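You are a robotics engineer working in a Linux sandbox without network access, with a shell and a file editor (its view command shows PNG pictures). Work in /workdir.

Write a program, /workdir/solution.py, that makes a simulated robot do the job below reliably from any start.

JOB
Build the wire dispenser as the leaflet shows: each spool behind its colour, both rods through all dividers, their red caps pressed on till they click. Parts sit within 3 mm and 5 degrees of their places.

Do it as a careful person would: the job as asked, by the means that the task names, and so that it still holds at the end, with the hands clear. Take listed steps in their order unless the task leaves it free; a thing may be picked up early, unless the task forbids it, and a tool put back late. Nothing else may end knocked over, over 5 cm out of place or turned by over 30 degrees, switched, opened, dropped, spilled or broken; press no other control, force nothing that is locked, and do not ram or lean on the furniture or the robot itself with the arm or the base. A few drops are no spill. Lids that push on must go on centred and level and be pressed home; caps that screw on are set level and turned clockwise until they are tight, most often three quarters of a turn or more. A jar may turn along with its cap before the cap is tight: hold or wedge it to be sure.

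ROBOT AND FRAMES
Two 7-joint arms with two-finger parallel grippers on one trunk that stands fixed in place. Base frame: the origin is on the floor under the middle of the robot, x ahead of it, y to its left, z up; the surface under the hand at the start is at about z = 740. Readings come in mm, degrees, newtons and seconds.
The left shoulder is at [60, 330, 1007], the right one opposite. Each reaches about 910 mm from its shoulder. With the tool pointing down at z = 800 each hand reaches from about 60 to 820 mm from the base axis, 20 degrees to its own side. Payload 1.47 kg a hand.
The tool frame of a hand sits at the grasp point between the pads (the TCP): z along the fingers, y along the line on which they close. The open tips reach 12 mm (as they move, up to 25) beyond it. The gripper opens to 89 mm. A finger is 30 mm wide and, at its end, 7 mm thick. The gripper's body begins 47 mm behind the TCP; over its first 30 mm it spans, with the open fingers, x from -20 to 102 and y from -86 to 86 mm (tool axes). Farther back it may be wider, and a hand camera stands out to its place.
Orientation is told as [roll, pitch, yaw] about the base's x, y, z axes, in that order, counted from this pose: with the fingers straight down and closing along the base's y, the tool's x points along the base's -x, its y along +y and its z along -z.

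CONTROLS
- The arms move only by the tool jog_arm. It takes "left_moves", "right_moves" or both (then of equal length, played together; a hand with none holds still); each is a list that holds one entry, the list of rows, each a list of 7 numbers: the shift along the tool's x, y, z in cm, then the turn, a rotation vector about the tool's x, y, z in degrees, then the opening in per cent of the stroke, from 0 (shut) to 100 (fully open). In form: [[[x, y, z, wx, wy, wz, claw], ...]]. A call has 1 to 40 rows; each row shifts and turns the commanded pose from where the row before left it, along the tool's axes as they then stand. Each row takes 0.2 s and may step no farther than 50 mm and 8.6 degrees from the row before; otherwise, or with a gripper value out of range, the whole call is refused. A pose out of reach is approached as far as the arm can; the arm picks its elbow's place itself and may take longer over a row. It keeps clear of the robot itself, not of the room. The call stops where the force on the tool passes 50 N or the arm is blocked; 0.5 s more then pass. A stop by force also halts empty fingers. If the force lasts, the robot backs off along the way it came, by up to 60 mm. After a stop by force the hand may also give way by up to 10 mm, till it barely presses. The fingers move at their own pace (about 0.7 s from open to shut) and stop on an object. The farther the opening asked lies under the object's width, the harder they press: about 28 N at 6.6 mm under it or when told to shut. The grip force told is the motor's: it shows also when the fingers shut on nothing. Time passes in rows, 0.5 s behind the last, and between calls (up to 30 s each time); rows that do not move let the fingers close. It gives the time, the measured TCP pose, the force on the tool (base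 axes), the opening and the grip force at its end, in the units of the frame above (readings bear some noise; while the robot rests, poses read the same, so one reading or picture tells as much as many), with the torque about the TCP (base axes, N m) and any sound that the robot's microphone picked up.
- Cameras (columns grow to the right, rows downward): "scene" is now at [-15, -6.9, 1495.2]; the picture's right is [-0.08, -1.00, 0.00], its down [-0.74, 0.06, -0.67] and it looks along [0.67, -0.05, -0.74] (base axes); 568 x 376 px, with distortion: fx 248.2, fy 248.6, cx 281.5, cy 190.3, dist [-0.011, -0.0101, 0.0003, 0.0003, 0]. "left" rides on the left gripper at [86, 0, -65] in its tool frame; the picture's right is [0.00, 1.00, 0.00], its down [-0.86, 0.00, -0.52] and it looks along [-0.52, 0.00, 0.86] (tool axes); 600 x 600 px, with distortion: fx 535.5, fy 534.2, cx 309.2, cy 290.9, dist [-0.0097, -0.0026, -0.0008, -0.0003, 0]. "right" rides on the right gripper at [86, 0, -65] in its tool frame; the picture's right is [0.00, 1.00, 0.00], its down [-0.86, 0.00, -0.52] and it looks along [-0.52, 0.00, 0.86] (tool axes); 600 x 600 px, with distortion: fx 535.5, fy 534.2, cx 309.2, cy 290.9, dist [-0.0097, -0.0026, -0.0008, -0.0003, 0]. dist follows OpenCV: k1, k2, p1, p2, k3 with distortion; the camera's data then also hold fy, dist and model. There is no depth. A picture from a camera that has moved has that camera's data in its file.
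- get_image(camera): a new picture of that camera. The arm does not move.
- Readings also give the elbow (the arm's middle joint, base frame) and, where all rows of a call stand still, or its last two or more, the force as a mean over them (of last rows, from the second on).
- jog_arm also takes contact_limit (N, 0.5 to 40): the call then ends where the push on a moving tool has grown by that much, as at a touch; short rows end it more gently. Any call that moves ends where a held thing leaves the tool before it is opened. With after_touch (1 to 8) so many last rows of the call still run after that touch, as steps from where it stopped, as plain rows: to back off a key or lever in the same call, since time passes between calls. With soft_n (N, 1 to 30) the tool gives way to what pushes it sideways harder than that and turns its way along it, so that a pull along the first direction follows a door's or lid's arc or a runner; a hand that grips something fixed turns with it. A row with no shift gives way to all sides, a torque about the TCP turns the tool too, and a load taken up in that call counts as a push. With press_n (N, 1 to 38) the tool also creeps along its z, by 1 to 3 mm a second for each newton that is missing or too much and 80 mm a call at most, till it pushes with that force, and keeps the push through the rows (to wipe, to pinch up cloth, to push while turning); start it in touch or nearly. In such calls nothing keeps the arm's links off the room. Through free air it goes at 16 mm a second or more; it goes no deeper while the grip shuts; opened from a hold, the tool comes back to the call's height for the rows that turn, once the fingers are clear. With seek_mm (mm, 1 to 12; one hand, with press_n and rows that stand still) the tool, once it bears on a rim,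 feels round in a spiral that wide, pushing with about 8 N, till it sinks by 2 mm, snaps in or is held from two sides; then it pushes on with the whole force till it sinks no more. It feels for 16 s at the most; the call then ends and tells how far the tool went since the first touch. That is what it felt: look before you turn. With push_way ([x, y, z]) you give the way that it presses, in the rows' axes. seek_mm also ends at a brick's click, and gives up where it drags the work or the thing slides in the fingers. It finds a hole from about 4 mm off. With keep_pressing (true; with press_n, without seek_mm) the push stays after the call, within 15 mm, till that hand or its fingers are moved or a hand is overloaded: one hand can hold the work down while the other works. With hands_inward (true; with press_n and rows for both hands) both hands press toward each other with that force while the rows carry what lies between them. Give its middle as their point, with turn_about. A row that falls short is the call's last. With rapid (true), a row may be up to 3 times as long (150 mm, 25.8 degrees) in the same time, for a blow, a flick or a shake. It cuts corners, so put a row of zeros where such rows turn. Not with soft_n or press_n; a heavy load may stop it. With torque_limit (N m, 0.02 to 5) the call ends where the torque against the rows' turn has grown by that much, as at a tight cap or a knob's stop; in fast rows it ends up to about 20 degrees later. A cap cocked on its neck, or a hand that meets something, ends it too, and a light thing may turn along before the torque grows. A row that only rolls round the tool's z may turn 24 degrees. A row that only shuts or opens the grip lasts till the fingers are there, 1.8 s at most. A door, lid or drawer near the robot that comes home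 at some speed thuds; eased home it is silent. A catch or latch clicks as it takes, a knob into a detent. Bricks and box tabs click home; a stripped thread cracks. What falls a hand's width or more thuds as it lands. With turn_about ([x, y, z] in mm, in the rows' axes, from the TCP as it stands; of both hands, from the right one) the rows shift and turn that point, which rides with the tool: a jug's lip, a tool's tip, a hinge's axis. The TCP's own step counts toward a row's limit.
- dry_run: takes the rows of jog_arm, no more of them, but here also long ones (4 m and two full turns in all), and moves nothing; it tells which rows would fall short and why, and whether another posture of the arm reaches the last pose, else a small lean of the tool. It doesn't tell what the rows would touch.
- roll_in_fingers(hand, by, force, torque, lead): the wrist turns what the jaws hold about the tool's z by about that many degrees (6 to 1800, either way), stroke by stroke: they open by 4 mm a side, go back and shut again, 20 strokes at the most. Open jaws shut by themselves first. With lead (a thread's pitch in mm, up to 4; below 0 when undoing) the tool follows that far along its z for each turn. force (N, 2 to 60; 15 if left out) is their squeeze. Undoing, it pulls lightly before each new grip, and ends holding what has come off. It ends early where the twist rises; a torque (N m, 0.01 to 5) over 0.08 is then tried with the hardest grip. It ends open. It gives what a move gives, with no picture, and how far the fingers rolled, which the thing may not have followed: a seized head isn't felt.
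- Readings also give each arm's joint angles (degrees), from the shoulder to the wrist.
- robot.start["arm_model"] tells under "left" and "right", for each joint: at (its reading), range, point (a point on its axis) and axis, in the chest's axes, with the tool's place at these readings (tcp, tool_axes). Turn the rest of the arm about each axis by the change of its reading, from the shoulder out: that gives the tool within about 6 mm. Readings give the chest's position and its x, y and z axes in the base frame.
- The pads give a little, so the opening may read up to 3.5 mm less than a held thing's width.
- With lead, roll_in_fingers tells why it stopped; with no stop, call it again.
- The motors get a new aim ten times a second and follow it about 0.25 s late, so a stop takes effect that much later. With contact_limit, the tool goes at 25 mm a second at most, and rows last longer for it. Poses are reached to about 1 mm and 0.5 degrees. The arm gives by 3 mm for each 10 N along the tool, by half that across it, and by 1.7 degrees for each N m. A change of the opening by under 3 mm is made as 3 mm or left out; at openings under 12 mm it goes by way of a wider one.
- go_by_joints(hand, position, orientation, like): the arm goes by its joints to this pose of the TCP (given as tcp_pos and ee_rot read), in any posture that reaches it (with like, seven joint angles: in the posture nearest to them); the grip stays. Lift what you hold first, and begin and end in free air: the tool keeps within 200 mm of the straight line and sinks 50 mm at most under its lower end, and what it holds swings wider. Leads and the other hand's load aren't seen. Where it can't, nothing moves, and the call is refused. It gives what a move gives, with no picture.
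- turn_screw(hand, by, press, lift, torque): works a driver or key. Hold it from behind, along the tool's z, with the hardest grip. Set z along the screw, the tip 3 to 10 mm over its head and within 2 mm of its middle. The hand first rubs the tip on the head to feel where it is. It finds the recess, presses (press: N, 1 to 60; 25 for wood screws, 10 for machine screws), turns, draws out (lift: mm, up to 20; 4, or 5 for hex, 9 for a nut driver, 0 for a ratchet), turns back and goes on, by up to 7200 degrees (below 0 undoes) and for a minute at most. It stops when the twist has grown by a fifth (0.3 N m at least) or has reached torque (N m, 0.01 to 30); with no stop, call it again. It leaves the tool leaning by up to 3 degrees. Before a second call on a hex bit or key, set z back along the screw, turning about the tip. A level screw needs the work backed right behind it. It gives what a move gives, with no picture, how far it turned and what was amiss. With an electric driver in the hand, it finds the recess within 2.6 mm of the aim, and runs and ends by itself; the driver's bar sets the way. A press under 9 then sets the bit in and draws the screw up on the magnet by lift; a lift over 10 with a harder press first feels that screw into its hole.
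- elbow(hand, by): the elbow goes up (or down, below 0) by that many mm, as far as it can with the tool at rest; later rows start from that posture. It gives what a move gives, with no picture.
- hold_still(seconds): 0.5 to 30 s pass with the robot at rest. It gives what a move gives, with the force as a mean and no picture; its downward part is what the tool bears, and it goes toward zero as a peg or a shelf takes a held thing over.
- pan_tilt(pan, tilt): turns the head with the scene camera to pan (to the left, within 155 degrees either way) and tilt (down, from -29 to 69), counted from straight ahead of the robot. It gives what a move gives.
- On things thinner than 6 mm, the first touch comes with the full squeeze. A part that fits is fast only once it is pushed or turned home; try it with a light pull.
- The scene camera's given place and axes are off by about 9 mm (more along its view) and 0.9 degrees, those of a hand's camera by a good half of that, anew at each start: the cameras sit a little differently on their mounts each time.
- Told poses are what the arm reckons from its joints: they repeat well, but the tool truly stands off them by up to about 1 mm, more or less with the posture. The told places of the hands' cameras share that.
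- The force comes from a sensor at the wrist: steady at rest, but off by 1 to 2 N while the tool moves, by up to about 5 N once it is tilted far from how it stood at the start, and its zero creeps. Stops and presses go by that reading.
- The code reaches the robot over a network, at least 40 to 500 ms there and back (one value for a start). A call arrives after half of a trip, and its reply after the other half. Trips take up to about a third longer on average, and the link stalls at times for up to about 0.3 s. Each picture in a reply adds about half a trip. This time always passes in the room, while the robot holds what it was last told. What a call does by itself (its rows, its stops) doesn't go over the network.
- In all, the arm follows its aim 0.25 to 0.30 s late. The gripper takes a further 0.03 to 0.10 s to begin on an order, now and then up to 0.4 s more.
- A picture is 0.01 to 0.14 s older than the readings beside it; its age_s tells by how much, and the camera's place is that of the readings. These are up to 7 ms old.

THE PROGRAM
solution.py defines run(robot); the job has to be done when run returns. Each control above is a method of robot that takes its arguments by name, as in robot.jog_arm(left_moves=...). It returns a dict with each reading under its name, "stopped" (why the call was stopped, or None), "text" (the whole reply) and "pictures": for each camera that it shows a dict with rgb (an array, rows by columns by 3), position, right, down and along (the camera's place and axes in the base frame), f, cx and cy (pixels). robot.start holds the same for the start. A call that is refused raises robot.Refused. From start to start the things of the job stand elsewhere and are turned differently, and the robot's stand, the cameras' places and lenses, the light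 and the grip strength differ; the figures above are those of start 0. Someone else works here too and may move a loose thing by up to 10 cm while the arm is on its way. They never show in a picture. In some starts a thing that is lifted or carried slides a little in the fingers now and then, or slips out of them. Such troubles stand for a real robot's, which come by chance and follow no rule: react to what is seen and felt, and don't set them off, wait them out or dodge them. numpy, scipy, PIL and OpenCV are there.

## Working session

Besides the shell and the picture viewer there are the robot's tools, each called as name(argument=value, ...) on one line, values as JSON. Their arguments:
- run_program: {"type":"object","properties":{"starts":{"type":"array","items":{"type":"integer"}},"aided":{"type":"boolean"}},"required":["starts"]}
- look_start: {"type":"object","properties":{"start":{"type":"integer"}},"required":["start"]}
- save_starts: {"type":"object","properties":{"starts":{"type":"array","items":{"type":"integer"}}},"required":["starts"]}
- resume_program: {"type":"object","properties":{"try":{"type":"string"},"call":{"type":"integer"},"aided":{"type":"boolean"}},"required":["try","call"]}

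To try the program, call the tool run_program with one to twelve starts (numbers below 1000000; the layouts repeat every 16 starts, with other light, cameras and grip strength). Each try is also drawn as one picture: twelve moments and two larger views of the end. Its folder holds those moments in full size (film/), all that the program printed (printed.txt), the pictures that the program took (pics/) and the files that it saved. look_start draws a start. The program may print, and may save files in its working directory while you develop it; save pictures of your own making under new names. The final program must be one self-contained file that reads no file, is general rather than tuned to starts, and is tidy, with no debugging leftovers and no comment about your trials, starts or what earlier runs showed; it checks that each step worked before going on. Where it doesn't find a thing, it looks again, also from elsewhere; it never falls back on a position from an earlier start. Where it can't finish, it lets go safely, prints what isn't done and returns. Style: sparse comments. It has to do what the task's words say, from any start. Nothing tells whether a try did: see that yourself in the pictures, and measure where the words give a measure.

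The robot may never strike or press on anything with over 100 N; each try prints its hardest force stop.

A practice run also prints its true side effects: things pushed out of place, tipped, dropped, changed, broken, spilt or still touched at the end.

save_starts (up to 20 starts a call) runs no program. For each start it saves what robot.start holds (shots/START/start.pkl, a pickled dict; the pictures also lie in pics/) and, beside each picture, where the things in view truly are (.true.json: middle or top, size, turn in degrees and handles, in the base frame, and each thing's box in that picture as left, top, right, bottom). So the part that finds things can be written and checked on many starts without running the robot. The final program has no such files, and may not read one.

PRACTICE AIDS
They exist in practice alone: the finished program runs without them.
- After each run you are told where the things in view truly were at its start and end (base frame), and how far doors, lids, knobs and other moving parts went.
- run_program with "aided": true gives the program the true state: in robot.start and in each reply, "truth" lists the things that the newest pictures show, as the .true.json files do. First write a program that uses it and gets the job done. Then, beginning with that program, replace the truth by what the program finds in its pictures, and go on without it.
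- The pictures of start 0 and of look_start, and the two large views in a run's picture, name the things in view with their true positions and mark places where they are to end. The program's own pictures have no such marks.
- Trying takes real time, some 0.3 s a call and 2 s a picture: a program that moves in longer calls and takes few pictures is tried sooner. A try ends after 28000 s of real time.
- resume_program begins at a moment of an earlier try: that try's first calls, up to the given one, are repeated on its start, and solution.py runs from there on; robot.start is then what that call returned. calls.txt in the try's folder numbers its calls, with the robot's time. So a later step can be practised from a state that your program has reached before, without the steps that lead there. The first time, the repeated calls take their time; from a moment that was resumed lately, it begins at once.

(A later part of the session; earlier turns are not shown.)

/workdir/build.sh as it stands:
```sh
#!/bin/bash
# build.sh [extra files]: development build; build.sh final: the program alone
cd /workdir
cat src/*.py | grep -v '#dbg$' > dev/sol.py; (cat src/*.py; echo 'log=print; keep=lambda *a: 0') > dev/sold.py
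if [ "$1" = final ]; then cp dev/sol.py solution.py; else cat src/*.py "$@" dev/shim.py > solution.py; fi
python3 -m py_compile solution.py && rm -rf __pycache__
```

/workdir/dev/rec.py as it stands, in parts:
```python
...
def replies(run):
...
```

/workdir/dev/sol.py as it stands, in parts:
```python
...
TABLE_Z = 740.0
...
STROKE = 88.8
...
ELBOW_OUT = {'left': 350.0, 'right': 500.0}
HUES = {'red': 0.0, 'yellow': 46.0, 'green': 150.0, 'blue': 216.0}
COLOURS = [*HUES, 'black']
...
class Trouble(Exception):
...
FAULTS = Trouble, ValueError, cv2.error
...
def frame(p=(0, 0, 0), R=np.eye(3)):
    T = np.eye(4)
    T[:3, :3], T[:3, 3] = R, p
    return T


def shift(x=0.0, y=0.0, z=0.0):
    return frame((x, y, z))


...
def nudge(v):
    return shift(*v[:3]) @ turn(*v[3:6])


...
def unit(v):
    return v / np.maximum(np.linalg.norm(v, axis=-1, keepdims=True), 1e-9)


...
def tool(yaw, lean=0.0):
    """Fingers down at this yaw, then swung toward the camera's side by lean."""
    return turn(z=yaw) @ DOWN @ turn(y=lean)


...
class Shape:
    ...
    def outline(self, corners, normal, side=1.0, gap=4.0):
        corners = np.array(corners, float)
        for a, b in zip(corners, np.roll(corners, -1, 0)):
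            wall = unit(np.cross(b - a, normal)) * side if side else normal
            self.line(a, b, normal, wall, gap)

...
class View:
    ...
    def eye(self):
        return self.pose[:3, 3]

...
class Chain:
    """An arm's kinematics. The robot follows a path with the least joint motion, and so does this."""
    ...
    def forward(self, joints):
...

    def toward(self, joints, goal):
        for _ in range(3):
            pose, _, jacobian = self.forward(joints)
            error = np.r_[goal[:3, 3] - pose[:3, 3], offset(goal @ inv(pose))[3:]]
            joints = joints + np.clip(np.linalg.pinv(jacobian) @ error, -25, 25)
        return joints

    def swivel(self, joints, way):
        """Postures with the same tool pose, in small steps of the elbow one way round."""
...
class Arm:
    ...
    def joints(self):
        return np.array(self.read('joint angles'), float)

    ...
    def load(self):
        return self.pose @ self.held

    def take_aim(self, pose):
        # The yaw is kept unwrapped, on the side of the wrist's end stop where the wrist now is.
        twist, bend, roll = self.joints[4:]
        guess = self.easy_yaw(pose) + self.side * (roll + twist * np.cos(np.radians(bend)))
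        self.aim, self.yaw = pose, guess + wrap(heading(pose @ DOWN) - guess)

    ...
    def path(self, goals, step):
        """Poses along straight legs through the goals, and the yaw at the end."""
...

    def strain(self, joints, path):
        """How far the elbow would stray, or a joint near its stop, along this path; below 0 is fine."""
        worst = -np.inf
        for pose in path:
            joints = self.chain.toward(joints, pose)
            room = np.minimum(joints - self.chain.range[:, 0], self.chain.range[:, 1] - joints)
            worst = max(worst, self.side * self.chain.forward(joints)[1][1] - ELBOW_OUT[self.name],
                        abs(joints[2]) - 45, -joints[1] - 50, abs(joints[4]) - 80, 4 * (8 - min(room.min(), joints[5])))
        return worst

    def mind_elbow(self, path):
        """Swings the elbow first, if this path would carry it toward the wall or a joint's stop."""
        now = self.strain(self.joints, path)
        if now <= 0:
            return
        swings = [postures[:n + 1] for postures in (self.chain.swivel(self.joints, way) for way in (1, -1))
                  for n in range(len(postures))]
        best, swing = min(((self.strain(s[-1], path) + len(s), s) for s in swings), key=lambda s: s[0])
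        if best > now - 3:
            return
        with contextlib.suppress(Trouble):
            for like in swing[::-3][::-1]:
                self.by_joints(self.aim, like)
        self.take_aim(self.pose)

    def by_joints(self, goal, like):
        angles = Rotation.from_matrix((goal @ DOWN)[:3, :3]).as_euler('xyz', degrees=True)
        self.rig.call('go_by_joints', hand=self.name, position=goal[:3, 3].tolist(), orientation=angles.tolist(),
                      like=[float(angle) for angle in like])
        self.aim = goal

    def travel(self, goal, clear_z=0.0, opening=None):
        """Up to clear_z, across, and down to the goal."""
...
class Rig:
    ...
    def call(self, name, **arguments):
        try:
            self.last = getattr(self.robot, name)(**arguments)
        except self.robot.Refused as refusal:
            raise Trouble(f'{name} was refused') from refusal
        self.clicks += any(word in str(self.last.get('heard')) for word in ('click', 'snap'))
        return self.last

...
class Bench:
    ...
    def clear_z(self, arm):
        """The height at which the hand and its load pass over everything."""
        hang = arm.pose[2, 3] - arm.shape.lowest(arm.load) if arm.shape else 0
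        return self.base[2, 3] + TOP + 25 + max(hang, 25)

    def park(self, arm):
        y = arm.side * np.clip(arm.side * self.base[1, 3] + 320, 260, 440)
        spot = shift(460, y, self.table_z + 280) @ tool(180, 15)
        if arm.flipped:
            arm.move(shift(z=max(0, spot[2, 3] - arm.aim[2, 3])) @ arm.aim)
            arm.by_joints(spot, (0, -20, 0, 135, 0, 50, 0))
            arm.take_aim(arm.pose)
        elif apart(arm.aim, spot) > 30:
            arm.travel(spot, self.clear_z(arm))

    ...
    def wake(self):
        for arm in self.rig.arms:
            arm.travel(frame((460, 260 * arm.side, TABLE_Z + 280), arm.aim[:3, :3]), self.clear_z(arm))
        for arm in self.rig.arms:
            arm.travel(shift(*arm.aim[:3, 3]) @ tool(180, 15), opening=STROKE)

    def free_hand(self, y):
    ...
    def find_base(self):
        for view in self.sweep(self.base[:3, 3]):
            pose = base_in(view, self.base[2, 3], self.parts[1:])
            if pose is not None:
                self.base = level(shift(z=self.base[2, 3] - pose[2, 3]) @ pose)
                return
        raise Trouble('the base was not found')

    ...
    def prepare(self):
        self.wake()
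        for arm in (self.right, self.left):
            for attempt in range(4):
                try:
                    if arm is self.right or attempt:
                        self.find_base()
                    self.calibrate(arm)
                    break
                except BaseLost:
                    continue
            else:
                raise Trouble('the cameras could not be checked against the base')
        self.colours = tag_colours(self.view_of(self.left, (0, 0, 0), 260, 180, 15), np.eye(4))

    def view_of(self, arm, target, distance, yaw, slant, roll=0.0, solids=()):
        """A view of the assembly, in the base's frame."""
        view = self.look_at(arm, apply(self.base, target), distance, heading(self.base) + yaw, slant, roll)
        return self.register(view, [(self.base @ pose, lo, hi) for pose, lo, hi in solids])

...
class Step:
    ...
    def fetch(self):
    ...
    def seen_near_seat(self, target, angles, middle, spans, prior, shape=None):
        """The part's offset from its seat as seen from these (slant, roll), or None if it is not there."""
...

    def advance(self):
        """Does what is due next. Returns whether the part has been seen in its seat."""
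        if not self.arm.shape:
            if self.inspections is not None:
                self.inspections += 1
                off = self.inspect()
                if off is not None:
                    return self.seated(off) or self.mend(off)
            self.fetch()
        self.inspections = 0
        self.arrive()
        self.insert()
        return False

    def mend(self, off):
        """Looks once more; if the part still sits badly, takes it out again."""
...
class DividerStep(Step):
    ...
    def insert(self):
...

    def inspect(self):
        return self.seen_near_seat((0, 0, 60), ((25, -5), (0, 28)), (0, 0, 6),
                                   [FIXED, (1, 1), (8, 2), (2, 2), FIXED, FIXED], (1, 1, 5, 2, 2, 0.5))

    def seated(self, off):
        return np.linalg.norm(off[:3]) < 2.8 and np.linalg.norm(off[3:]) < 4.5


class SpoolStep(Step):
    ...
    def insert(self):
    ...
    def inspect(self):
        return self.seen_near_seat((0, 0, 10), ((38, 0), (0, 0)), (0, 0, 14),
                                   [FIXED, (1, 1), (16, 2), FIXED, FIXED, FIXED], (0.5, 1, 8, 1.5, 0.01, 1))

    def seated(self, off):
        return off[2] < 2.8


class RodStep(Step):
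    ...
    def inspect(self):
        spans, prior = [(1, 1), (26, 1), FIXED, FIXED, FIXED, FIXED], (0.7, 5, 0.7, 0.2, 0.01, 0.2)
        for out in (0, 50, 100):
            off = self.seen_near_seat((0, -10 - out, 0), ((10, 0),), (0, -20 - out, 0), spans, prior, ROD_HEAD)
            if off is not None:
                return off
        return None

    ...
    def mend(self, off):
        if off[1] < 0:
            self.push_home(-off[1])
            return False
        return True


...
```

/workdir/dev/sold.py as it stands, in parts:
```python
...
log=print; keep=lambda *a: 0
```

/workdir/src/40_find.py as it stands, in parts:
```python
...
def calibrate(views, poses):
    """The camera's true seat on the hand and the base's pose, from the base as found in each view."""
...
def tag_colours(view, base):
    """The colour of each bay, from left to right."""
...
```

```bash
cd /workdir && grep -h "leant" runs/025_start27/log.txt | cut -c1-260 | head -4; cat > dev/wakesim.py <<'E'
import sys,pickle,glob,numpy as np
sys.path.insert(0,'/workdir/dev'); import sol as s
from scipy.spatial.transform import Rotation
S={}
for f in sorted(glob.glob('/workdir/runs/*/replies.pkl')):
    try: r=pickle.load(open(f,'rb'))[2]
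    except Exception: continue
    if r.get('time_s',1)==0: S[int(f.split('start')[1].split('/')[0])]=r
for f in glob.glob('/workdir/shots/*/start.pkl'): S[int(f.split('/')[-2])]=pickle.load(open(f,'rb'))
class Fake:
    class Refused(Exception): pass
    def __init__(f,r,swap):
        f.r={k:v for k,v in r.items() if k!='pictures'}; chest=s.frame(r['chest position'],np.transpose(r['chest axes']))
        f.ch={h:s.Chain(r['arm_model'][h],chest) for h in('left','right')}
        f.j={h:np.array(r[h+'_joint angles'],float) for h in f.ch}
        if swap: f.j=dict(left=f.j['right'],right=f.j['left'])
        f.T={h:[] for h in f.ch}; f.n=0; f.start=f.reply()
    def note(f,h): f.T[h].append(np.r_[f.ch[h].forward(f.j[h])[1],f.j[h]])
    def reply(f):
        for h in f.ch:
            f.note(h); p=f.ch[h].forward(f.j[h])[0]
            f.r=dict(f.r,**{h+'_tcp_pos':p[:3,3],h+'_ee_rot':Rotation.from_matrix((p@s.DOWN)[:3,:3]).as_euler('xyz',degrees=True),h+'_joint angles':f.j[h].copy()},stopped=None,text='')
        f.n+=1; return f.r
    def jog_arm(f,**k):
        for h in f.ch:
            for row in k.get(h+'_moves',[[]])[0]:
                p=f.ch[h].forward(f.j[h])[0]@s.nudge(np.r_[np.array(row[:3])*10,row[3:6]]); f.j[h]=f.ch[h].toward(f.j[h],p); f.note(h)
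        return f.reply()
    def go_by_joints(f,hand,position,orientation,like):
        p=s.frame(position,Rotation.from_euler('xyz',orientation,degrees=True).as_matrix())@s.DOWN
        a=f.j[hand]; b=f.ch[hand].toward(np.array(like),p)
        for t in (.25,.5,.75,1): f.j[hand]=a+(b-a)*t; f.note(hand)
        return f.reply()
out=[]
for swap in (0,1):
  for k in sorted(S):
    f=Fake(S[k],swap)
    if swap and np.abs(f.start['left_ee_rot'][:2]).max()>3: print('odd',k)
    b=s.Bench(f); b.wake()
    for h,side in(('left',1),('right',-1)):
        T=np.array(f.T[h]); y=T[:,1]*side; rg=f.ch[h].range
        room=np.minimum(T[:,3:]-rg[:,0],rg[:,1]-T[:,3:]).min()
        out.append((h,swap,k,round(y[0]),round(y.max()),round(y[-1]),round(T[:,2].min()),round(room),f.n,T[-1,3:].round().astype(int).tolist()))
for h in('left','right'):
    o=[x for x in out if x[0]==h]
    print(h,len(o),'worst growth over 350/500:'); lim=350 if h=='left' else 500
    for x in sorted(o,key=lambda x:-(x[4]-max(x[3],lim)))[:5]: print('  ',x)
    print(' least room'); [print('  ',x) for x in sorted(o,key=lambda x:x[7])[:3]]
    print(' worst end'); [print('  ',x) for x in sorted(o,key=lambda x:-max(abs(x[9][2]),abs(x[9][4])))[:2]]
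E
./build.sh; time python3 dev/wakesim.py
```

```text
  #672 l [399.0, 264.0, 1035.1] [-1.7, 31.7, 178.7] F [1.2, -0.6, -0.4] op 88.8 0.0 elb [-127, 383, 1231] j7 21 t 1151.8 the left forearm leant on something, up to 31 N | stopped in row 8 (left hand): the arm was blocked; the commanded pose is now the measured
left 144 worst growth over 350/500:
   ('left', 0, 55, 462, 510, 414, 908, -3, 18, [159, -118, -17, 130, -107, 162, 65])
   ('left', 1, 13, 485, 526, 331, 893, -7, 20, [179, -123, -4, 134, -140, 176, 42])
   ('left', 0, 0, 335, 357, 295, 1291, 5, 15, [-11, -27, 20, 137, 9, 54, 3])
   ('left', 0, 32, 340, 357, 295, 1291, 5, 16, [-11, -27, 20, 137, 8, 54, 3])
   ('left', 0, 913, 344, 355, 291, 1290, 5, 14, [-13, -27, 21, 137, 10, 54, 3])
 least room
   ('left', 1, 55, 467, 467, 57, 1125, -17, 17, [102, 72, -125, 131, 62, 90, -38])
   ('left', 1, 0, 493, 493, 63, 1138, -15, 14, [104, 69, -125, 131, 60, 88, -37])
   ('left', 1, 13, 485, 526, 331, 893, -7, 20, [179, -123, -4, 134, -140, 176, 42])
 worst end
   ('left', 1, 13, 485, 526, 331, 893, -7, 20, [179, -123, -4, 134, -140, 176, 42])
   ('left', 1, 0, 493, 493, 63, 1138, -15, 14, [104, 69, -125, 131, 60, 88, -37])
right 144 worst growth over 350/500:
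   ('right', 0, 0, 494, 514, 322, 1216, 8, 15, [0, -26, 10, 137, 2, 53, 8])
   ('right', 0, 13, 485, 512, 320, 1219, 8, 19, [0, -26, 10, 137, 2, 53, 8])
   ('right', 1, 55, 461, 504, 330, 1232, 9, 17, [4, -25, 6, 137, 0, 53, 10])
   ('right', 0, 7, 472, 503, 329, 1233, 9, 14, [4, -25, 7, 137, 0, 53, 10])
   ('right', 0, 1, 503, 503, 350, 1248, 12, 15, [13, -25, -2, 137, -5, 54, 14])
 least room
   ('right', 0, 15, 316, 316, 297, 1272, 0, 20, [-11, -27, 19, 137, 8, 54, 4])
   ('right', 0, 28, 212, 296, 296, 1277, 0, 12, [-11, -27, 20, 137, 8, 54, 4])
   ('right', 0, 36, 461, 461, 297, 1231, 0, 21, [-10, -27, 19, 137, 8, 54, 4])
 worst end
   ('right', 0, 4, 425, 425, 279, 1277, 2, 21, [-18, -28, 25, 137, 12, 54, 0])
   ('right', 0, 28, 212, 296, 296, 1277, 0, 12, [-11, -27, 20, 137, 8, 54, 4])
real	1m32.455s
user	1m32.357s
sys	0m0.160s
```

```bash
cd /workdir && grep -B7 -A4 "leant" runs/025_start27/log.txt | cut -c1-200 | grep -v " pic "; python3 - <<'E'
import pickle,glob,numpy as np
f=open('/workdir/runs/025_start27/replies.pkl','rb');R=[]
while True:
    try: R.append(pickle.load(f))
    except EOFError: break
for i in range(669,674):
    r=R[i][2]
    if 'left_joint angles' in r: print(i,R[i][0],r['left_joint angles'])
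print([r[2]['text'] for r in R[672:673]][0][-420:])
# how far out the left elbow goes in ordinary runs, against the base's y
for f in sorted(glob.glob('/workdir/runs/029*/replies.pkl')):
    h=open(f,'rb');E=[]
    while True:
        try: r=pickle.load(h)[2]
        except EOFError: break
        if 'left_elbow' in r: E.append(r['left_elbow'])
    E=np.array(E)[12:]; print(f[-24:-12],E[E[:,1].argmax()].round(),E[E[:,0].argmin()].round(),end=';')
E
grep -h "leant" runs/008_start0/log.txt runs/009_start11/log.txt | sed 's/.*\(l\|r\) \(\[[^]]*\]\).*elb \(\[[^]]*\]\).* the \(.*\) leant.*/\2 \3 \4/' | sort -u | head -8
```

```text
  elbow left 2 -> -19 3 [  6.  -3.  17. 126. -50.  37.  50.]
  #668 l [581.7, 180.1, 1003.8] [-24.5, 34.2, 163.8] F [0.7, -0.8, 0.1] op 88.8 0.1 elb [90, 310, 1301] j7 50 t 1144.3 
  #669 l [580.5, 151.6, 1003.2] [-32.3, 34.0, 158.7] F [0.8, -0.6, 0.2] op 88.8 0.0 elb [106, 303, 1300] j7 56 t 1145.6 
  survey []
  elbow left 48 -> 7 3 [-17.   0.  46. 122. -58.  45.  57.]
  #671 l [580.5, 151.9, 1003.2] [-32.3, 34.0, 158.7] F [0.9, -0.7, 0.0] op 88.8 0.1 elb [106, 303, 1300] j7 56 t 1149.0 
  #672 l [399.0, 264.0, 1035.1] [-1.7, 31.7, 178.7] F [1.2, -0.6, -0.4] op 88.8 0.0 elb [-127, 383, 1231] j7 21 t 1151.8 the left forearm leant on something, up to 31 N | stopped in row 8 (left hand):
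  !! Trouble('the left hand did not get where it was sent')
  elbow right 69 -> -23 7 [ -2. -24. -13. 135.  -2.  54. -14.]
  #673 r [460.0, -439.7, 1019.5] [0.0, 14.8, 179.9] F [0.4, 0.3, -0.6] op 88.4 0.0 elb [-25, -468, 1256] j7 9 t 1153.2 
  #674 r [459.8, -439.7, 1019.1] [0.1, 14.9, 180.0] F [0.5, 0.3, -0.5] op 88.4 0.1 elb [-22, -388, 1287] j7 -4 t 1154.5 
669 jog_arm [8.7, 0.1, 20.9, 122.4, -57.6, 45.1, 56.6]
671 go_by_joints [8.7, 0.1, 20.9, 122.5, -57.6, 45.1, 56.6]
672 jog_arm [15.7, -51.2, -0.2, 157.7, -13.4, 43.8, 21.8]
673 go_by_joints [15.7, -51.2, -0.3, 157.7, -13.4, 43.8, 21.9]
132.8, -37.3, 64.5, 13.9]
right_elbow: [-24.0, -490.9, 1242.0]
left joints allow a turn about the tool's z of: [240.0, -200.0]
the left forearm leant on something, up to 31 N
chest position: [0.2, 0.1, 1007.0]
chest axes: [[1.0, 0.0, 0.0], [0.0, 1.0, -0.0001], [0.0, 0.0001, 1.0]]
head pan, tilt: [-11.2, 49.3]
stops so far: 1
stopped in row 8 (left hand): the arm was blocked; the commanded pose is now the measured one
/029_start38 [ 213.  352. 1261.] [ -53.  317. 1282.];/029_start39 [ -19.  369. 1291.] [ -45.  329. 1285.];/029_start40 [ -14.  351. 1295.] [ -26.  344. 1292.];/029_start41 [  -9.  377. 1293.] [ -35.  317. 1289.];/029_start42 [ -10.  371. 1293.] [ -39.  311. 1287.];/029_start43 [ -17.  342. 1294.] [ -23.  297. 1291.];/029_start44 [ -13.  359. 1294.] [ -23.  292. 1290.];/029_start45 [ -25.  353. 1291.] [ -50.  322. 1283.];/029_start46 [ 214.  349. 1261.] [ -51.  321. 1283.];/029_start47 [ -24.  354. 1292.] [ -52.  324. 1283.];/029_start48 [ -15.  343. 1295.] [ -30.  334. 1291.];/029_start49 [  -8.  370. 1294.] [ -36.  313. 1288.];[359.3, -289.5, 1059.5] [1, -605, 1104] left forearm
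[360.1, -508.6, 1058.5] [-100, -580, 1014] left forearm
[458.3, 218.4, 923.8] [38, 451, 1278] left forearm
[467.9, 211.4, 909.1] [53, 437, 1285] left forearm
[471.5, 202.6, 899.4] [74, 451, 1279] left forearm
[472.1, 205.1, 902.7] [67, 443, 1281] left forearm
[481.3, 206.2, 883.2] [92, 441, 1280] left forearm
[482.2, 210.0, 884.5] [89, 443, 1281] left forearm
```

```bash
cd /workdir && python3 - <<'E'
import sys,pickle,glob,numpy as np
sys.path.insert(0,'dev'); import sol as s
from scipy.spatial.transform import Rotation
rows=[]
for f in glob.glob('runs/02[5-8]*/replies.pkl'):
    h=open(f,'rb'); ch=None
    while True:
        try: r=pickle.load(h)[2]
        except Exception: break
        if ch is None and 'arm_model' in r:
            chest=s.frame(r['chest position'],np.transpose(r['chest axes'])); ch={k:s.Chain(r['arm_model'][k],chest) for k in('left','right')}
        for k in('left','right'):
            if k+'_tcp_pos' not in r or r[k+'_joint angles'][3]<140: continue
            p=s.frame(r[k+'_tcp_pos'],Rotation.from_euler('xyz',r[k+'_ee_rot'],degrees=True).as_matrix())@s.DOWN
            ax=p[:3,2]; way=p[:3,3]-s.HAND_L*ax-ch[k].points[0]; w=way-s.WRIST_L*s.unit(way-ax*(way@ax))
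            rows.append((r[k+'_joint angles'][3],round(np.linalg.norm(w)),round(r[k+'_joint angles'][5]),f[5:16]))
rows=sorted(set(rows),reverse=True)
last=999
for r in rows:
    if r[0]<last-1.5: print(r,end=' '); last=r[0]
E
```

```text
(179.0, 145, 47, '026_start16') (177.0, 154, 42, '026_start16') (175.4, 161, 44, '027_start20') (173.8, 157, 59, '026_start16') (172.2, 180, 27, '025_start19') (170.6, 186, 14, '026_start16') (169.0, 185, 17, '026_start16') (167.4, 193, 41, '025_start27') (165.8, 197, 60, '027_start20') (164.2, 214, 9, '026_start16') (162.6, 227, 20, '026_start20') (161.0, 238, 27, '026_start16') (159.4, 243, 30, '027_start27') (157.8, 254, 46, '027_start20') (156.2, 251, 26, '026_start16') (154.6, 270, 49, '025_start27') (153.0, 278, 22, '025_start19') (151.4, 286, 44, '027_start20') (149.8, 294, 47, '025_start19') (148.2, 302, 49, '027_start27') (146.6, 310, 47, '027_start20') (145.0, 317, 48, '027_start27') (143.4, 326, 42, '027_start20') (141.8, 332, 27, '027_start27') (140.2, 341, 52, '027_start19') 
```

```bash
cd /workdir && cp -r src src_bak_030 && python3 - <<'E'
import sys; sys.path.insert(0,'dev'); from ed import *
sub(G,"HUES = {","USUAL_POSTURE = np.array([-5.0, -25, 12, 137, 5, 53, 3])\nHUES = {")
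sub(A,'''        swings = [postures[:n + 1] for postures in (self.chain.swivel(self.joints, way) for way in (1, -1))
                  for n in range(len(postures))]
        best, swing = min(((self.strain(s[-1], path) + len(s), s) for s in swings), key=lambda s: s[0])
        log('  elbow', self.name, round(now), '->', round(best), len(swing), swing[-1].round()) #dbg
        if best > now - 3:
            return
        with contextlib.suppress(Trouble):
            for like in swing[::-3][::-1]:
                self.by_joints(self.aim, like)
        self.take_aim(self.pose)
''','''        goal, farthest = self.aim, max(self.elbow_out(self.joints), 0) + 3

        def safe(joints):
            return self.elbow_out(joints) < farthest and self.chain.room(joints) > 2

        ways = [list(itertools.takewhile(safe, self.chain.swivel(self.joints, way))) for way in (1, -1)]
        swings = [postures[:n + 1] for postures in ways for n in range(len(postures))]
        best, swing = min(((self.strain(s[-1], path) + len(s), s) for s in swings), key=lambda s: s[0],
                          default=(now, []))
        log('  elbow', self.name, round(now), '->', round(best), len(swing), np.round(swing[-1:])) #dbg
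        if best < now - 3:
            with contextlib.suppress(Trouble):
                for like in swing[::-3][::-1]:
                    self.by_joints(goal, like)
''')
sub(A,'''        self.rig.call('go_by_joints', hand=self.name, position=goal[:3, 3].tolist(), orientation=angles.tolist(),
                      like=[float(angle) for angle in like])
        self.aim = goal
''','''        reply = self.rig.call('go_by_joints', hand=self.name, position=goal[:3, 3].tolist(),
                              orientation=angles.tolist(), like=[float(angle) for angle in like])
        self.take_aim(self.pose)
        if reply['stopped']:
            raise Trouble(f'the {self.name} arm met something')

    def unwind(self, goal):
        """Raises the elbow and goes there by the joints, to end in the usual posture whichever the arm began in."""
        with contextlib.suppress(Trouble):
            self.rig.call('elbow', hand=self.name, by=120)
        self.take_aim(self.pose)
        path, start = self.path([goal], 10)[0], self.joints
        for share in np.arange(1, 6) / 5:
            self.by_joints(path[round(share * (len(path) - 1))], start + share * (USUAL_POSTURE - start))
''')
sub(A,'''    def strain(self, joints, path):''','''    def elbow_out(self, joints):
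        return self.side * self.chain.forward(joints)[1][1] - ELBOW_OUT[self.name]

    def strain(self, joints, path):''')
sub(A,'''            room = np.minimum(joints - self.chain.range[:, 0], self.chain.range[:, 1] - joints)
            worst = max(worst, self.side * self.chain.forward(joints)[1][1] - ELBOW_OUT[self.name],
                        abs(joints[2]) - 45, -joints[1] - 50, abs(joints[4]) - 80, 4 * (8 - min(room.min(), joints[5])))
''','''            worst = max(worst, self.elbow_out(joints), abs(joints[2]) - 45, -joints[1] - 50, abs(joints[4]) - 80,
                        4 * (8 - min(self.chain.room(joints), joints[5])))
''')
sub(A,'''    def toward(self, joints, goal):''','''    def room(self, joints):
        return min((joints - self.range[:, 0]).min(), (self.range[:, 1] - joints).min())

    def toward(self, joints, goal):''')
sub(B,'''            arm.by_joints(spot, (0, -20, 0, 135, 0, 50, 0))
            arm.take_aim(arm.pose)
''','''            arm.by_joints(spot, USUAL_POSTURE)
''')
sub(B,'''        for arm in self.rig.arms:
            arm.travel(frame((460, 260 * arm.side, TABLE_Z + 280), arm.aim[:3, :3]), self.clear_z(arm))
        for arm in self.rig.arms:
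            arm.travel(shift(*arm.aim[:3, 3]) @ tool(180, 15), opening=STROKE)
''','''        for arm in self.rig.arms:
            with contextlib.suppress(Trouble):
                arm.unwind(shift(460, 260 * arm.side, TABLE_Z + 280) @ tool(180, 15))
''')
sub(B,'''        self.wake()
        for arm in (self.right, self.left):
            for attempt in range(4):
                try:
                    if arm is self.right or attempt:
                        self.find_base()
                    self.calibrate(arm)
                    break
                except BaseLost:
                    continue
            else:
                raise Trouble('the cameras could not be checked against the base')
        self.colours = tag_colours(self.view_of(self.left, (0, 0, 0), 260, 180, 15), np.eye(4))
        log('colours', self.colours) #dbg
''','''        self.wake()
        unchecked = [self.right, self.left]
        for attempts_left in range(5, -1, -1):
            try:
                self.find_base()
                while unchecked:
                    self.calibrate(unchecked[0])
                    unchecked.pop(0)
                self.colours = tag_colours(self.view_of(self.left, (0, 0, 0), 260, 180, 15), np.eye(4))
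                log('colours', self.colours) #dbg
                return
            except FAULTS as trouble:
                print(f'Trouble with the base: {trouble}.')
                if not attempts_left:
                    raise
''')
sub(J,'''    def advance(self):
        """Does what is due next. Returns whether the part has been seen in its seat."""
        if not self.arm.shape:
            if self.inspections is not None:
                self.inspections += 1
                off = self.inspect()
                if off is not None:
                    return self.seated(off) or self.mend(off)
            self.fetch()
''','''    def found_in_seat(self):
        """Looks a second time, from another side, before it takes the seat for empty."""
        for _ in range(2):
            self.inspections += 1
            off = self.inspect()
            if off is not None:
                return off
        return None

    def advance(self):
        """Does what is due next. Returns whether the part has been seen in its seat."""
        if not self.arm.shape:
            off = None if self.inspections is None else self.found_in_seat()
            if off is not None:
                return self.seated(off) or self.mend(off)
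            self.fetch()
''')
sub(J,'''    def inspect(self):
        spans, prior = [(1, 1), (26, 1),''','''    def inspect(self):
        """Looks from over the shaft, where the head's end stands out as an outline."""
        spans, prior = [(1, 1), (26, 1),''')
sub(J,"self.seen_near_seat((0, -10 - out, 0), ((10, 0),)","self.seen_near_seat((0, 12 - out, 0), ((10, 0),)")
sub('dev/wakesim.py',"    def go_by_joints(",'''    def elbow(f,hand,by):
        c=f.ch[hand]
        for _ in range(3):
            z=c.forward(f.j[hand])[1][2]
            for way in (1,-1):
                for q in c.swivel(f.j[hand],way):
                    zq=c.forward(q)[1][2]
                    if zq<=z or c.room(q)<4: break
                    f.j[hand],z=q,zq; f.note(hand)
        return f.reply()
    def go_by_joints(''')
E
./build.sh; python3 dev/wakesim.py; grep -n "def tag_colours" -A22 src/40_find.py
```

```text
left 144 worst growth over 350/500:
   ('left', 1, 38, 460, 469, 310, 1231, 38, 13, [-5, -26, 14, 137, 5, 54, 6])
   ('left', 1, 917, 460, 469, 310, 1231, 37, 13, [-5, -26, 14, 137, 5, 54, 6])
   ('left', 0, 16, 362, 362, 311, 1293, 30, 13, [-5, -26, 14, 137, 5, 54, 6])
   ('left', 0, 17, 382, 382, 311, 1293, 30, 13, [-5, -26, 14, 137, 5, 54, 6])
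   ('left', 0, 55, 462, 462, 311, 1232, 6, 13, [-5, -26, 14, 137, 5, 54, 6])
 least room
   ('left', 1, 7, 473, 473, 311, 1233, 4, 13, [-5, -26, 14, 137, 5, 54, 6])
   ('left', 1, 13, 485, 485, 311, 1219, 4, 13, [-5, -26, 14, 137, 5, 54, 6])
   ('left', 1, 18, 389, 389, 311, 1293, 4, 13, [-5, -26, 14, 137, 5, 54, 6])
 worst end
   ('left', 0, 0, 335, 340, 310, 1293, 34, 13, [-5, -26, 14, 137, 5, 54, 6])
   ('left', 0, 1, 345, 345, 310, 1292, 21, 13, [-5, -26, 14, 137, 5, 54, 6])
right 144 worst growth over 350/500:
   ('right', 0, 1, 503, 503, 311, 1248, 9, 13, [-5, -26, 14, 137, 5, 54, 6])
   ('right', 0, 12, 518, 518, 311, 1231, 5, 13, [-5, -26, 14, 137, 5, 54, 6])
   ('right', 0, 16, 505, 505, 310, 1242, 8, 13, [-5, -26, 14, 137, 5, 54, 6])
   ('right', 0, 17, 507, 507, 311, 1246, 8, 13, [-5, -26, 14, 137, 5, 54, 6])
   ('right', 0, 19, 516, 516, 311, 1232, 7, 13, [-5, -26, 14, 137, 5, 54, 6])
 least room
   ('right', 0, 7, 472, 472, 310, 1233, 4, 13, [-5, -26, 14, 137, 5, 54, 6])
   ('right', 0, 13, 485, 485, 310, 1219, 4, 13, [-5, -26, 14, 137, 5, 54, 6])
   ('right', 0, 18, 389, 389, 311, 1293, 4, 13, [-5, -26, 14, 137, 5, 54, 6])
 worst end
   ('right', 0, 0, 494, 494, 311, 1216, 5, 13, [-5, -26, 14, 137, 5, 54, 6])
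   ('right', 0, 1, 503, 503, 311, 1248, 9, 13, [-5, -26, 14, 137, 5, 54, 6])
84:def tag_colours(view, base):
85-    """The colour of each bay, from left to right."""
86-    white = np.median(view.colour_at(apply(base, [(-40, y, 0) for y in BAYS])))
87-    tags = [np.median(view.colour_at(apply(base, [(x, y + d, 0) for x in (-55, -52, -49) for d in (-7, 0, 7)])), 0)
88-            for y in BAYS]
89-    costs = np.array([colour_costs(rgb, white) for rgb in tags])
90-    return [COLOURS[i] for i in linear_sum_assignment(costs)[1]]
91-
92-
93-def wire_colour(view, pose):
94-    eye = apply(inv(pose), view.eye)
95-    angles = np.arctan2(eye[2], eye[0]) + np.linspace(-0.7, 0.7, 9)
96-
97-    def band(radius, ys):
98-        return view.colour_at(apply(pose, [(radius * np.cos(a), y, radius * np.sin(a)) for a in angles for y in ys]))
99-
100-    white = np.percentile(band(25, (-11.3, 11.3)).min(1), 65)
101-    wire = np.median(band(22.3, (-4, -2, 0, 2, 4)), 0)
102-    costs = colour_costs(wire, white)
103-    return COLOURS[int(np.argmin(costs))] if min(costs) < 1.2 and white > 1.25 * wire.min() else None
104-
105-
106-def colour_classes(view):
```

```bash
cd /workdir && cat > dev/only_prep.py <<'E'

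def steps_for(bench): return []
E
./build.sh dev/only_prep.py; python3 - <<'E'
import pickle,glob,numpy as np
for k in range(900,920):
    r=pickle.load(open(f'shots/{k}/start.pkl','rb'))
    print(k,*[(np.round(r[h+'_joint angles']).astype(int).tolist()[:3],int(r[h+'_elbow'][1])) for h in('left','right')],end=' | ')
E
```

```text
900 ([-49, -37, 5], 224) ([-38, -15, -4], -315) | 901 ([-48, -37, 4], 227) ([-53, -15, 8], -305) | 902 ([-46, -36, 3], 236) ([78, -36, -46], -476) | 903 ([-44, -36, 4], 236) ([-31, -16, -15], -325) | 904 ([40, -14, -2], 343) ([78, -36, -44], -473) | 905 ([60, -20, -21], 387) ([86, -48, -53], -528) | 906 ([6, 7, 23], 301) ([-64, -15, 11], -303) | 907 ([6, 6, 24], 301) ([58, -41, -32], -479) | 908 ([28, -5, 3], 315) ([89, -46, -50], -518) | 909 ([-49, -37, 5], 225) ([-37, -15, -6], -318) | 910 ([-47, -36, 3], 234) ([-37, -15, -5], -317) | 911 ([-47, -36, 3], 234) ([82, -33, -46], -461) | 912 ([29, -3, 3], 310) ([82, -33, -46], -461) | 913 ([47, -12, -7], 344) ([65, -39, -47], -488) | 914 ([40, -11, -13], 343) ([60, -37, -40], -471) | 915 ([-45, -37, 5], 231) ([74, -41, -42], -498) | 916 ([-47, -36, 4], 231) ([80, -33, -46], -462) | 917 ([-48, -37, 4], 228) ([-40, 31, -5], -458) | 918 ([-49, -37, 5], 226) ([-38, -15, -5], -317) | 919 ([-44, -36, 4], 236) ([-15, -16, -30], -346) | 
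```

run_program(starts=[55,4,36,13,32,15])

```text
start 55: the program ran to its end; ended at 94 s after 63 calls; force stops 0; side effects: none; picture: runs/033_start55/film.png
truly, at the start (base frame, mm): plywood divider middle [698.0, 373.0, 787.0], turned -90.0 degrees; plywood divider middle [698.0, 336.0, 787.0], turned -90.0 degrees; plywood divider middle [698.0, 299.0, 787.0], turned -90.0 degrees; plywood divider middle [698.0, 262.0, 787.0], turned -90.0 degrees; plywood divider middle [698.0, 225.0, 787.0], turned -90.0 degrees; plywood divider middle [698.0, 188.0, 787.0], turned -90.0 degrees; red spool middle [699.0, -360.0, 771.0], turned -180.0 degrees; yellow spool middle [699.0, -210.0, 771.0], turned -180.0 degrees; green spool middle [699.0, -410.0, 771.0], turned -180.0 degrees; blue spool middle [699.0, -260.0, 771.0], turned -180.0 degrees; black spool middle [699.0, -310.0, 771.0], turned -180.0 degrees; locking rod middle [497.0, -305.0, 761.0], turned 0.0 degrees; locking rod middle [539.0, -305.0, 761.0], turned -180.0 degrees; rod cap middle [503.0, 250.0, 758.0], turned -173.0 degrees; rod cap middle [547.0, 250.0, 758.0], turned -173.0 degrees; dispenser base middle [588.0, -20.0, 751.0], turned -90.0 degrees
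truly, at the end (base frame, mm): plywood divider middle [698.0, 373.0, 787.0], turned -90.0 degrees; plywood divider middle [698.0, 336.0, 787.0], turned -90.0 degrees; plywood divider middle [698.0, 299.0, 787.0], turned -90.0 degrees; plywood divider middle [698.0, 262.0, 787.0], turned -90.0 degrees; plywood divider middle [698.0, 225.0, 787.0], turned -90.0 degrees; plywood divider middle [698.0, 188.0, 787.0], turned -90.0 degrees; red spool middle [699.0, -360.0, 771.0], turned -180.0 degrees; yellow spool middle [699.0, -210.0, 771.0], turned -180.0 degrees; green spool middle [699.0, -410.0, 771.0], turned -180.0 degrees; blue spool middle [699.0, -260.0, 771.0], turned -180.0 degrees; black spool middle [699.0, -310.0, 771.0], turned -180.0 degrees; locking rod middle [497.0, -305.0, 761.0], turned 0.0 degrees; locking rod middle [539.0, -305.0, 761.0], turned -180.0 degrees; rod cap middle [503.0, 250.0, 758.0], turned -173.0 degrees; rod cap middle [547.0, 250.0, 758.0], turned -173.0 degrees; dispenser base middle [588.0, -20.0, 751.0], turned -90.0 degrees

start 4: the program ran to its end; ended at 86 s after 63 calls; force stops 0; side effects: none; picture: runs/033_start4/film.png
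truly, at the start (base frame, mm): plywood divider middle [698.0, 423.0, 787.0], turned -90.0 degrees; plywood divider middle [698.0, 386.0, 787.0], turned -90.0 degrees; plywood divider middle [698.0, 349.0, 787.0], turned -90.0 degrees; plywood divider middle [698.0, 312.0, 787.0], turned -90.0 degrees; plywood divider middle [698.0, 275.0, 787.0], turned -90.0 degrees; plywood divider middle [698.0, 238.0, 787.0], turned -90.0 degrees; red spool middle [699.0, -310.0, 771.0], turned -180.0 degrees; yellow spool middle [699.0, -160.0, 771.0], turned -180.0 degrees; green spool middle [699.0, -360.0, 771.0], turned -180.0 degrees; blue spool middle [699.0, -210.0, 771.0], turned -180.0 degrees; black spool middle [699.0, -260.0, 771.0], turned -180.0 degrees; locking rod middle [497.0, -255.0, 761.0], turned 0.0 degrees; locking rod middle [539.0, -255.0, 761.0], turned -180.0 degrees; rod cap middle [503.0, 300.0, 758.0], turned -173.0 degrees; rod cap middle [547.0, 300.0, 758.0], turned -173.0 degrees; dispenser base middle [588.0, 30.0, 751.0], turned -90.0 degrees
truly, at the end (base frame, mm): plywood divider middle [698.0, 423.0, 787.0], turned -90.0 degrees; plywood divider middle [698.0, 386.0, 787.0], turned -90.0 degrees; plywood divider middle [698.0, 349.0, 787.0], turned -90.0 degrees; plywood divider middle [698.0, 312.0, 787.0], turned -90.0 degrees; plywood divider middle [698.0, 275.0, 787.0], turned -90.0 degrees; plywood divider middle [698.0, 238.0, 787.0], turned -90.0 degrees; red spool middle [699.0, -310.0, 771.0], turned -180.0 degrees; yellow spool middle [699.0, -160.0, 771.0], turned -180.0 degrees; green spool middle [699.0, -360.0, 771.0], turned -180.0 degrees; blue spool middle [699.0, -210.0, 771.0], turned -180.0 degrees; black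 spool middle [699.0, -260.0, 771.0], turned -180.0 degrees; locking rod middle [497.0, -255.0, 761.0], turned 0.0 degrees; locking rod middle [539.0, -255.0, 761.0], turned -180.0 degrees; rod cap middle [503.0, 300.0, 758.0], turned -173.0 degrees; rod cap middle [547.0, 300.0, 758.0], turned -173.0 degrees; dispenser base middle [588.0, 30.0, 751.0], turned -90.0 degrees

start 36: the program ran to its end; ended at 116 s after 62 calls; force stops 0; side effects: none; picture: runs/033_start36/film.png
truly, at the start (base frame, mm): plywood divider middle [698.0, 423.0, 787.0], turned -90.0 degrees; plywood divider middle [698.0, 386.0, 787.0], turned -90.0 degrees; plywood divider middle [698.0, 349.0, 787.0], turned -90.0 degrees; plywood divider middle [698.0, 312.0, 787.0], turned -90.0 degrees; plywood divider middle [698.0, 275.0, 787.0], turned -90.0 degrees; plywood divider middle [698.0, 238.0, 787.0], turned -90.0 degrees; red spool middle [699.0, -310.0, 771.0], turned -180.0 degrees; yellow spool middle [699.0, -160.0, 771.0], turned -180.0 degrees; green spool middle [699.0, -360.0, 771.0], turned -180.0 degrees; blue spool middle [699.0, -210.0, 771.0], turned -180.0 degrees; black spool middle [699.0, -260.0, 771.0], turned -180.0 degrees; locking rod middle [497.0, -255.0, 761.0], turned 0.0 degrees; locking rod middle [539.0, -255.0, 761.0], turned -180.0 degrees; rod cap middle [503.0, 300.0, 758.0], turned -173.0 degrees; rod cap middle [547.0, 300.0, 758.0], turned -173.0 degrees; module grid middle [533.0, -940.0, 745.0], turned -86.0 degrees
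truly, at the end (base frame, mm): plywood divider middle [698.0, 423.0, 787.0], turned -90.0 degrees; plywood divider middle [698.0, 386.0, 787.0], turned -90.0 degrees; plywood divider middle [698.0, 349.0, 787.0], turned -90.0 degrees; plywood divider middle [698.0, 312.0, 787.0], turned -90.0 degrees; plywood divider middle [698.0, 275.0, 787.0], turned -90.0 degrees; plywood divider middle [698.0, 238.0, 787.0], turned -90.0 degrees; red spool middle [699.0, -310.0, 771.0], turned -180.0 degrees; yellow spool middle [699.0, -160.0, 771.0], turned -180.0 degrees; green spool middle [699.0, -360.0, 771.0], turned -180.0 degrees; blue spool middle [699.0, -210.0, 771.0], turned -180.0 degrees; black spool middle [699.0, -260.0, 771.0], turned -180.0 degrees; locking rod middle [497.0, -255.0, 761.0], turned 0.0 degrees; locking rod middle [539.0, -255.0, 761.0], turned -180.0 degrees; rod cap middle [503.0, 300.0, 758.0], turned -173.0 degrees; rod cap middle [547.0, 300.0, 758.0], turned -173.0 degrees; dispenser base middle [588.0, 30.0, 751.0], turned -90.0 degrees

start 13: the program ran to its end; ended at 99 s after 63 calls; force stops 0; side effects: none; picture: runs/033_start13/film.png
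truly, at the start (base frame, mm): plywood divider middle [698.0, 423.0, 787.0], turned -90.0 degrees; plywood divider middle [698.0, 386.0, 787.0], turned -90.0 degrees; plywood divider middle [698.0, 349.0, 787.0], turned -90.0 degrees; plywood divider middle [698.0, 312.0, 787.0], turned -90.0 degrees; plywood divider middle [698.0, 275.0, 787.0], turned -90.0 degrees; plywood divider middle [698.0, 238.0, 787.0], turned -90.0 degrees; red spool middle [699.0, -310.0, 771.0], turned -180.0 degrees; yellow spool middle [699.0, -160.0, 771.0], turned -180.0 degrees; green spool middle [699.0, -360.0, 771.0], turned -180.0 degrees; blue spool middle [699.0, -210.0, 771.0], turned -180.0 degrees; black spool middle [699.0, -260.0, 771.0], turned -180.0 degrees; locking rod middle [497.0, -255.0, 761.0], turned 0.0 degrees; locking rod middle [539.0, -255.0, 761.0], turned -180.0 degrees; rod cap middle [503.0, 300.0, 758.0], turned -173.0 degrees; rod cap middle [547.0, 300.0, 758.0], turned -173.0 degrees; dispenser base middle [588.0, 30.0, 751.0], turned -90.0 degrees
truly, at the end (base frame, mm): plywood divider middle [698.0, 423.0, 787.0], turned -90.0 degrees; plywood divider middle [698.0, 386.0, 787.0], turned -90.0 degrees; plywood divider middle [698.0, 349.0, 787.0], turned -90.0 degrees; plywood divider middle [698.0, 312.0, 787.0], turned -90.0 degrees; plywood divider middle [698.0, 275.0, 787.0], turned -90.0 degrees; plywood divider middle [698.0, 238.0, 787.0], turned -90.0 degrees; red spool middle [699.0, -310.0, 771.0], turned -180.0 degrees; yellow spool middle [699.0, -160.0, 771.0], turned -180.0 degrees; green spool middle [699.0, -360.0, 771.0], turned -180.0 degrees; blue spool middle [699.0, -210.0, 771.0], turned -180.0 degrees; black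 spool middle [699.0, -260.0, 771.0], turned -180.0 degrees; locking rod middle [497.0, -255.0, 761.0], turned 0.0 degrees; locking rod middle [539.0, -255.0, 761.0], turned -180.0 degrees; rod cap middle [503.0, 300.0, 758.0], turned -173.0 degrees; rod cap middle [547.0, 300.0, 758.0], turned -173.0 degrees; dispenser base middle [588.0, 30.0, 751.0], turned -90.0 degrees

start 32: the program ran to its end; ended at 93 s after 64 calls; force stops 0; side effects: none; picture: runs/033_start32/film.png
truly, at the start (base frame, mm): plywood divider middle [698.0, 323.0, 787.0], turned -90.0 degrees; plywood divider middle [698.0, 286.0, 787.0], turned -90.0 degrees; plywood divider middle [698.0, 249.0, 787.0], turned -90.0 degrees; plywood divider middle [698.0, 211.0, 787.0], turned -90.0 degrees; plywood divider middle [698.0, 174.0, 787.0], turned -90.0 degrees; plywood divider middle [698.0, 137.0, 787.0], turned -90.0 degrees; red spool middle [699.0, -410.0, 771.0], turned 180.0 degrees; yellow spool middle [699.0, -260.0, 771.0], turned -180.0 degrees; green spool middle [699.0, -460.0, 771.0], turned -180.0 degrees; blue spool middle [699.0, -310.0, 771.0], turned -180.0 degrees; black spool middle [699.0, -360.0, 771.0], turned 180.0 degrees; locking rod middle [497.0, -355.0, 761.0], turned 0.0 degrees; locking rod middle [539.0, -355.0, 761.0], turned -180.0 degrees; rod cap middle [503.0, 200.0, 758.0], turned -173.0 degrees; rod cap middle [547.0, 200.0, 758.0], turned -173.0 degrees; dispenser base middle [588.0, -70.0, 751.0], turned -90.0 degrees
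truly, at the end (base frame, mm): plywood divider middle [698.0, 323.0, 787.0], turned -90.0 degrees; plywood divider middle [698.0, 286.0, 787.0], turned -90.0 degrees; plywood divider middle [698.0, 249.0, 787.0], turned -90.0 degrees; plywood divider middle [698.0, 211.0, 787.0], turned -90.0 degrees; plywood divider middle [698.0, 174.0, 787.0], turned -90.0 degrees; plywood divider middle [698.0, 137.0, 787.0], turned -90.0 degrees; red spool middle [699.0, -410.0, 771.0], turned 180.0 degrees; yellow spool middle [699.0, -260.0, 771.0], turned -180.0 degrees; green spool middle [699.0, -460.0, 771.0], turned -180.0 degrees; blue spool middle [699.0, -310.0, 771.0], turned -180.0 degrees; black spool middle [699.0, -360.0, 771.0], turned 180.0 degrees; locking rod middle [497.0, -355.0, 761.0], turned 0.0 degrees; locking rod middle [539.0, -355.0, 761.0], turned -180.0 degrees; rod cap middle [503.0, 200.0, 758.0], turned -173.0 degrees; rod cap middle [547.0, 200.0, 758.0], turned -173.0 degrees; dispenser base middle [588.0, -70.0, 751.0], turned -90.0 degrees

start 15: the program ran to its end; ended at 90 s after 62 calls; force stops 0; side effects: none; picture: runs/033_start15/film.png
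truly, at the start (base frame, mm): plywood divider middle [698.0, 423.0, 787.0], turned -90.0 degrees; plywood divider middle [698.0, 386.0, 787.0], turned -90.0 degrees; plywood divider middle [698.0, 349.0, 787.0], turned -90.0 degrees; plywood divider middle [698.0, 312.0, 787.0], turned -90.0 degrees; plywood divider middle [698.0, 275.0, 787.0], turned -90.0 degrees; plywood divider middle [698.0, 238.0, 787.0], turned -90.0 degrees; red spool middle [699.0, -310.0, 771.0], turned -180.0 degrees; yellow spool middle [699.0, -160.0, 771.0], turned -180.0 degrees; green spool middle [699.0, -360.0, 771.0], turned -180.0 degrees; blue spool middle [699.0, -210.0, 771.0], turned -180.0 degrees; black spool middle [699.0, -260.0, 771.0], turned -180.0 degrees; locking rod middle [497.0, -255.0, 761.0], turned 0.0 degrees; locking rod middle [539.0, -255.0, 761.0], turned -180.0 degrees; rod cap middle [503.0, 300.0, 758.0], turned -173.0 degrees
truly, at the end (base frame, mm): plywood divider middle [698.0, 423.0, 787.0], turned -90.0 degrees; plywood divider middle [698.0, 386.0, 787.0], turned -90.0 degrees; plywood divider middle [698.0, 349.0, 787.0], turned -90.0 degrees; plywood divider middle [698.0, 312.0, 787.0], turned -90.0 degrees; plywood divider middle [698.0, 275.0, 787.0], turned -90.0 degrees; plywood divider middle [698.0, 238.0, 787.0], turned -90.0 degrees; red spool middle [699.0, -310.0, 771.0], turned -180.0 degrees; yellow spool middle [699.0, -160.0, 771.0], turned -180.0 degrees; blue spool middle [699.0, -210.0, 771.0], turned -180.0 degrees; black spool middle [699.0, -260.0, 771.0], turned -180.0 degrees; locking rod middle [497.0, -255.0, 761.0], turned 0.0 degrees; locking rod middle [539.0, -255.0, 761.0], turned -180.0 degrees; rod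 cap middle [503.0, 300.0, 758.0], turned -173.0 degrees; dispenser base middle [588.0, 30.0, 751.0], turned -90.0 degrees
```

```bash
cd /workdir && grep -c "leant\|stopped\|short" runs/033*/log.txt | tr '\n' ' '; cat runs/033*/printed.txt; python3 - <<'E'
import pickle,glob,numpy as np
for k in (55,4,36,13):
    h=open(f'runs/033_start{k}/replies.pkl','rb'); R=[pickle.load(h) for _ in range(13)]
    print(k,'L',[(int(r[2]['left_elbow'][1]),int(r[2]['left_tcp_pos'][1]),int(r[2]['left_joint angles'][6])) for r in R[:7]],np.round(R[6][2]['left_joint angles']).astype(int))
    print('   R',[(int(r[2]['right_elbow'][1]),int(r[2]['right_tcp_pos'][1]),int(r[2]['right_joint angles'][6])) for r in R[6:13]],np.round(R[12][2]['right_joint angles']).astype(int))
E
grep -h "^mount" runs/033*/log.txt | cut -c1-110 | head -12
```

```text
runs/033_start13/log.txt:0 runs/033_start15/log.txt:0 runs/033_start32/log.txt:0 runs/033_start36/log.txt:0 runs/033_start4/log.txt:0 runs/033_start55/log.txt:0 55 L [(461, 233, -140), (349, 233, -162), (391, 238, -121), (325, 243, -102), (370, 249, -61), (362, 255, -26), (310, 259, 6)] [ -4 -26  14 137   5  53   7]
   R [(-467, -274, -146), (-371, -274, -164), (-393, -271, -126), (-341, -268, -103), (-367, -265, -63), (-364, -263, -27), (-310, -260, 6)] [ -4 -26  14 137   5  54   7]
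4 L [(233, 528, 135), (233, 528, 135), (249, 474, 112), (260, 421, 89), (276, 365, 64), (293, 312, 37), (311, 259, 6)] [ -4 -26  13 137   4  54   7]
   R [(-425, -269, -154), (-374, -269, -163), (-317, -268, -139), (-303, -266, -109), (-296, -264, -75), (-308, -261, -37), (-312, -260, 6)] [ -4 -26  14 137   4  54   7]
36 L [(232, 528, 135), (232, 528, 135), (249, 474, 113), (258, 422, 89), (275, 365, 64), (294, 312, 37), (312, 259, 7)] [ -4 -26  13 137   4  54   7]
   R [(-461, -759, 135), (-461, -759, 135), (-401, -660, 108), (-357, -561, 85), (-328, -457, 61), (-312, -358, 35), (-311, -259, 6)] [ -4 -26  14 137   4  54   7]
13 L [(225, 528, 134), (225, 528, 134), (244, 475, 112), (258, 421, 89), (274, 365, 64), (292, 312, 37), (312, 259, 6)] [ -4 -26  13 137   4  54   7]
   R [(-484, -301, -147), (-364, -301, -169), (-405, -293, -127), (-418, -285, -91), (-368, -276, -64), (-360, -268, -28), (-311, -260, 6)] [ -4 -26  14 137   4  54   6]
mount right 6 [ -2.65   3.17 -10.95  -0.27   0.48   0.23] base [588.15  29.37 761.45   0.     0.     0.13] [0.
mount left 6 [ 0.55  6.21 -2.74  0.18 -0.15 -0.14] base [588.82  30.91 761.53   0.     0.     0.11] [1.03 0.99
mount right 6 [ 0.45 -3.2  -0.89 -0.23  0.63 -0.3 ] base [588.34  30.74 760.46   0.     0.     0.06] [1.06 1. 
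mount left 6 [-2.36  2.58 -7.1   0.06  0.25  0.17] base [588.19  30.72 761.48   0.     0.    -0.04] [1.04 1.  
mount right 6 [-1.91 -1.54 -1.89 -0.21  0.02 -0.63] base [587.67 -70.21 761.1    0.     0.     0.11] [1.06 1. 
mount left 6 [-0.86  6.71 -6.62  0.18  0.39 -0.35] base [587.93 -70.49 761.96   0.     0.    -0.  ] [1.01 1.  
mount right 6 [ 1.28 -0.39  3.87 -0.38  0.28 -0.39] base [587.53  29.73 760.71   0.     0.     0.13] [1.04 0.9
mount left 6 [-2.33  5.05  3.47 -0.76  0.49  0.12] base [587.96  30.79 761.52   0.     0.    -0.07] [1.06 0.99
mount right 6 [-2.18 -2.13  4.51  0.32  0.39 -0.26] base [586.61  29.93 760.71   0.     0.     0.23] [1.1  1. 
mount left 6 [-4.24  4.14 -2.63  0.37  0.1  -0.26] base [587.28  30.57 761.44   0.     0.     0.04] [1.06 1.  
mount right 6 [-2.94  1.66 -1.79 -0.19 -0.43 -0.38] base [587.96 -20.07 761.42   0.     0.     0.15] [1.07 0.9
mount left 6 [ 2.82  1.93  0.07 -0.13 -0.22  0.08] base [587.85 -20.27 761.45   0.     0.    -0.06] [1.08 0.99
```

```bash
cd /workdir && ./build.sh && cp -r src src_bak_034
```

```text
(no output)
```

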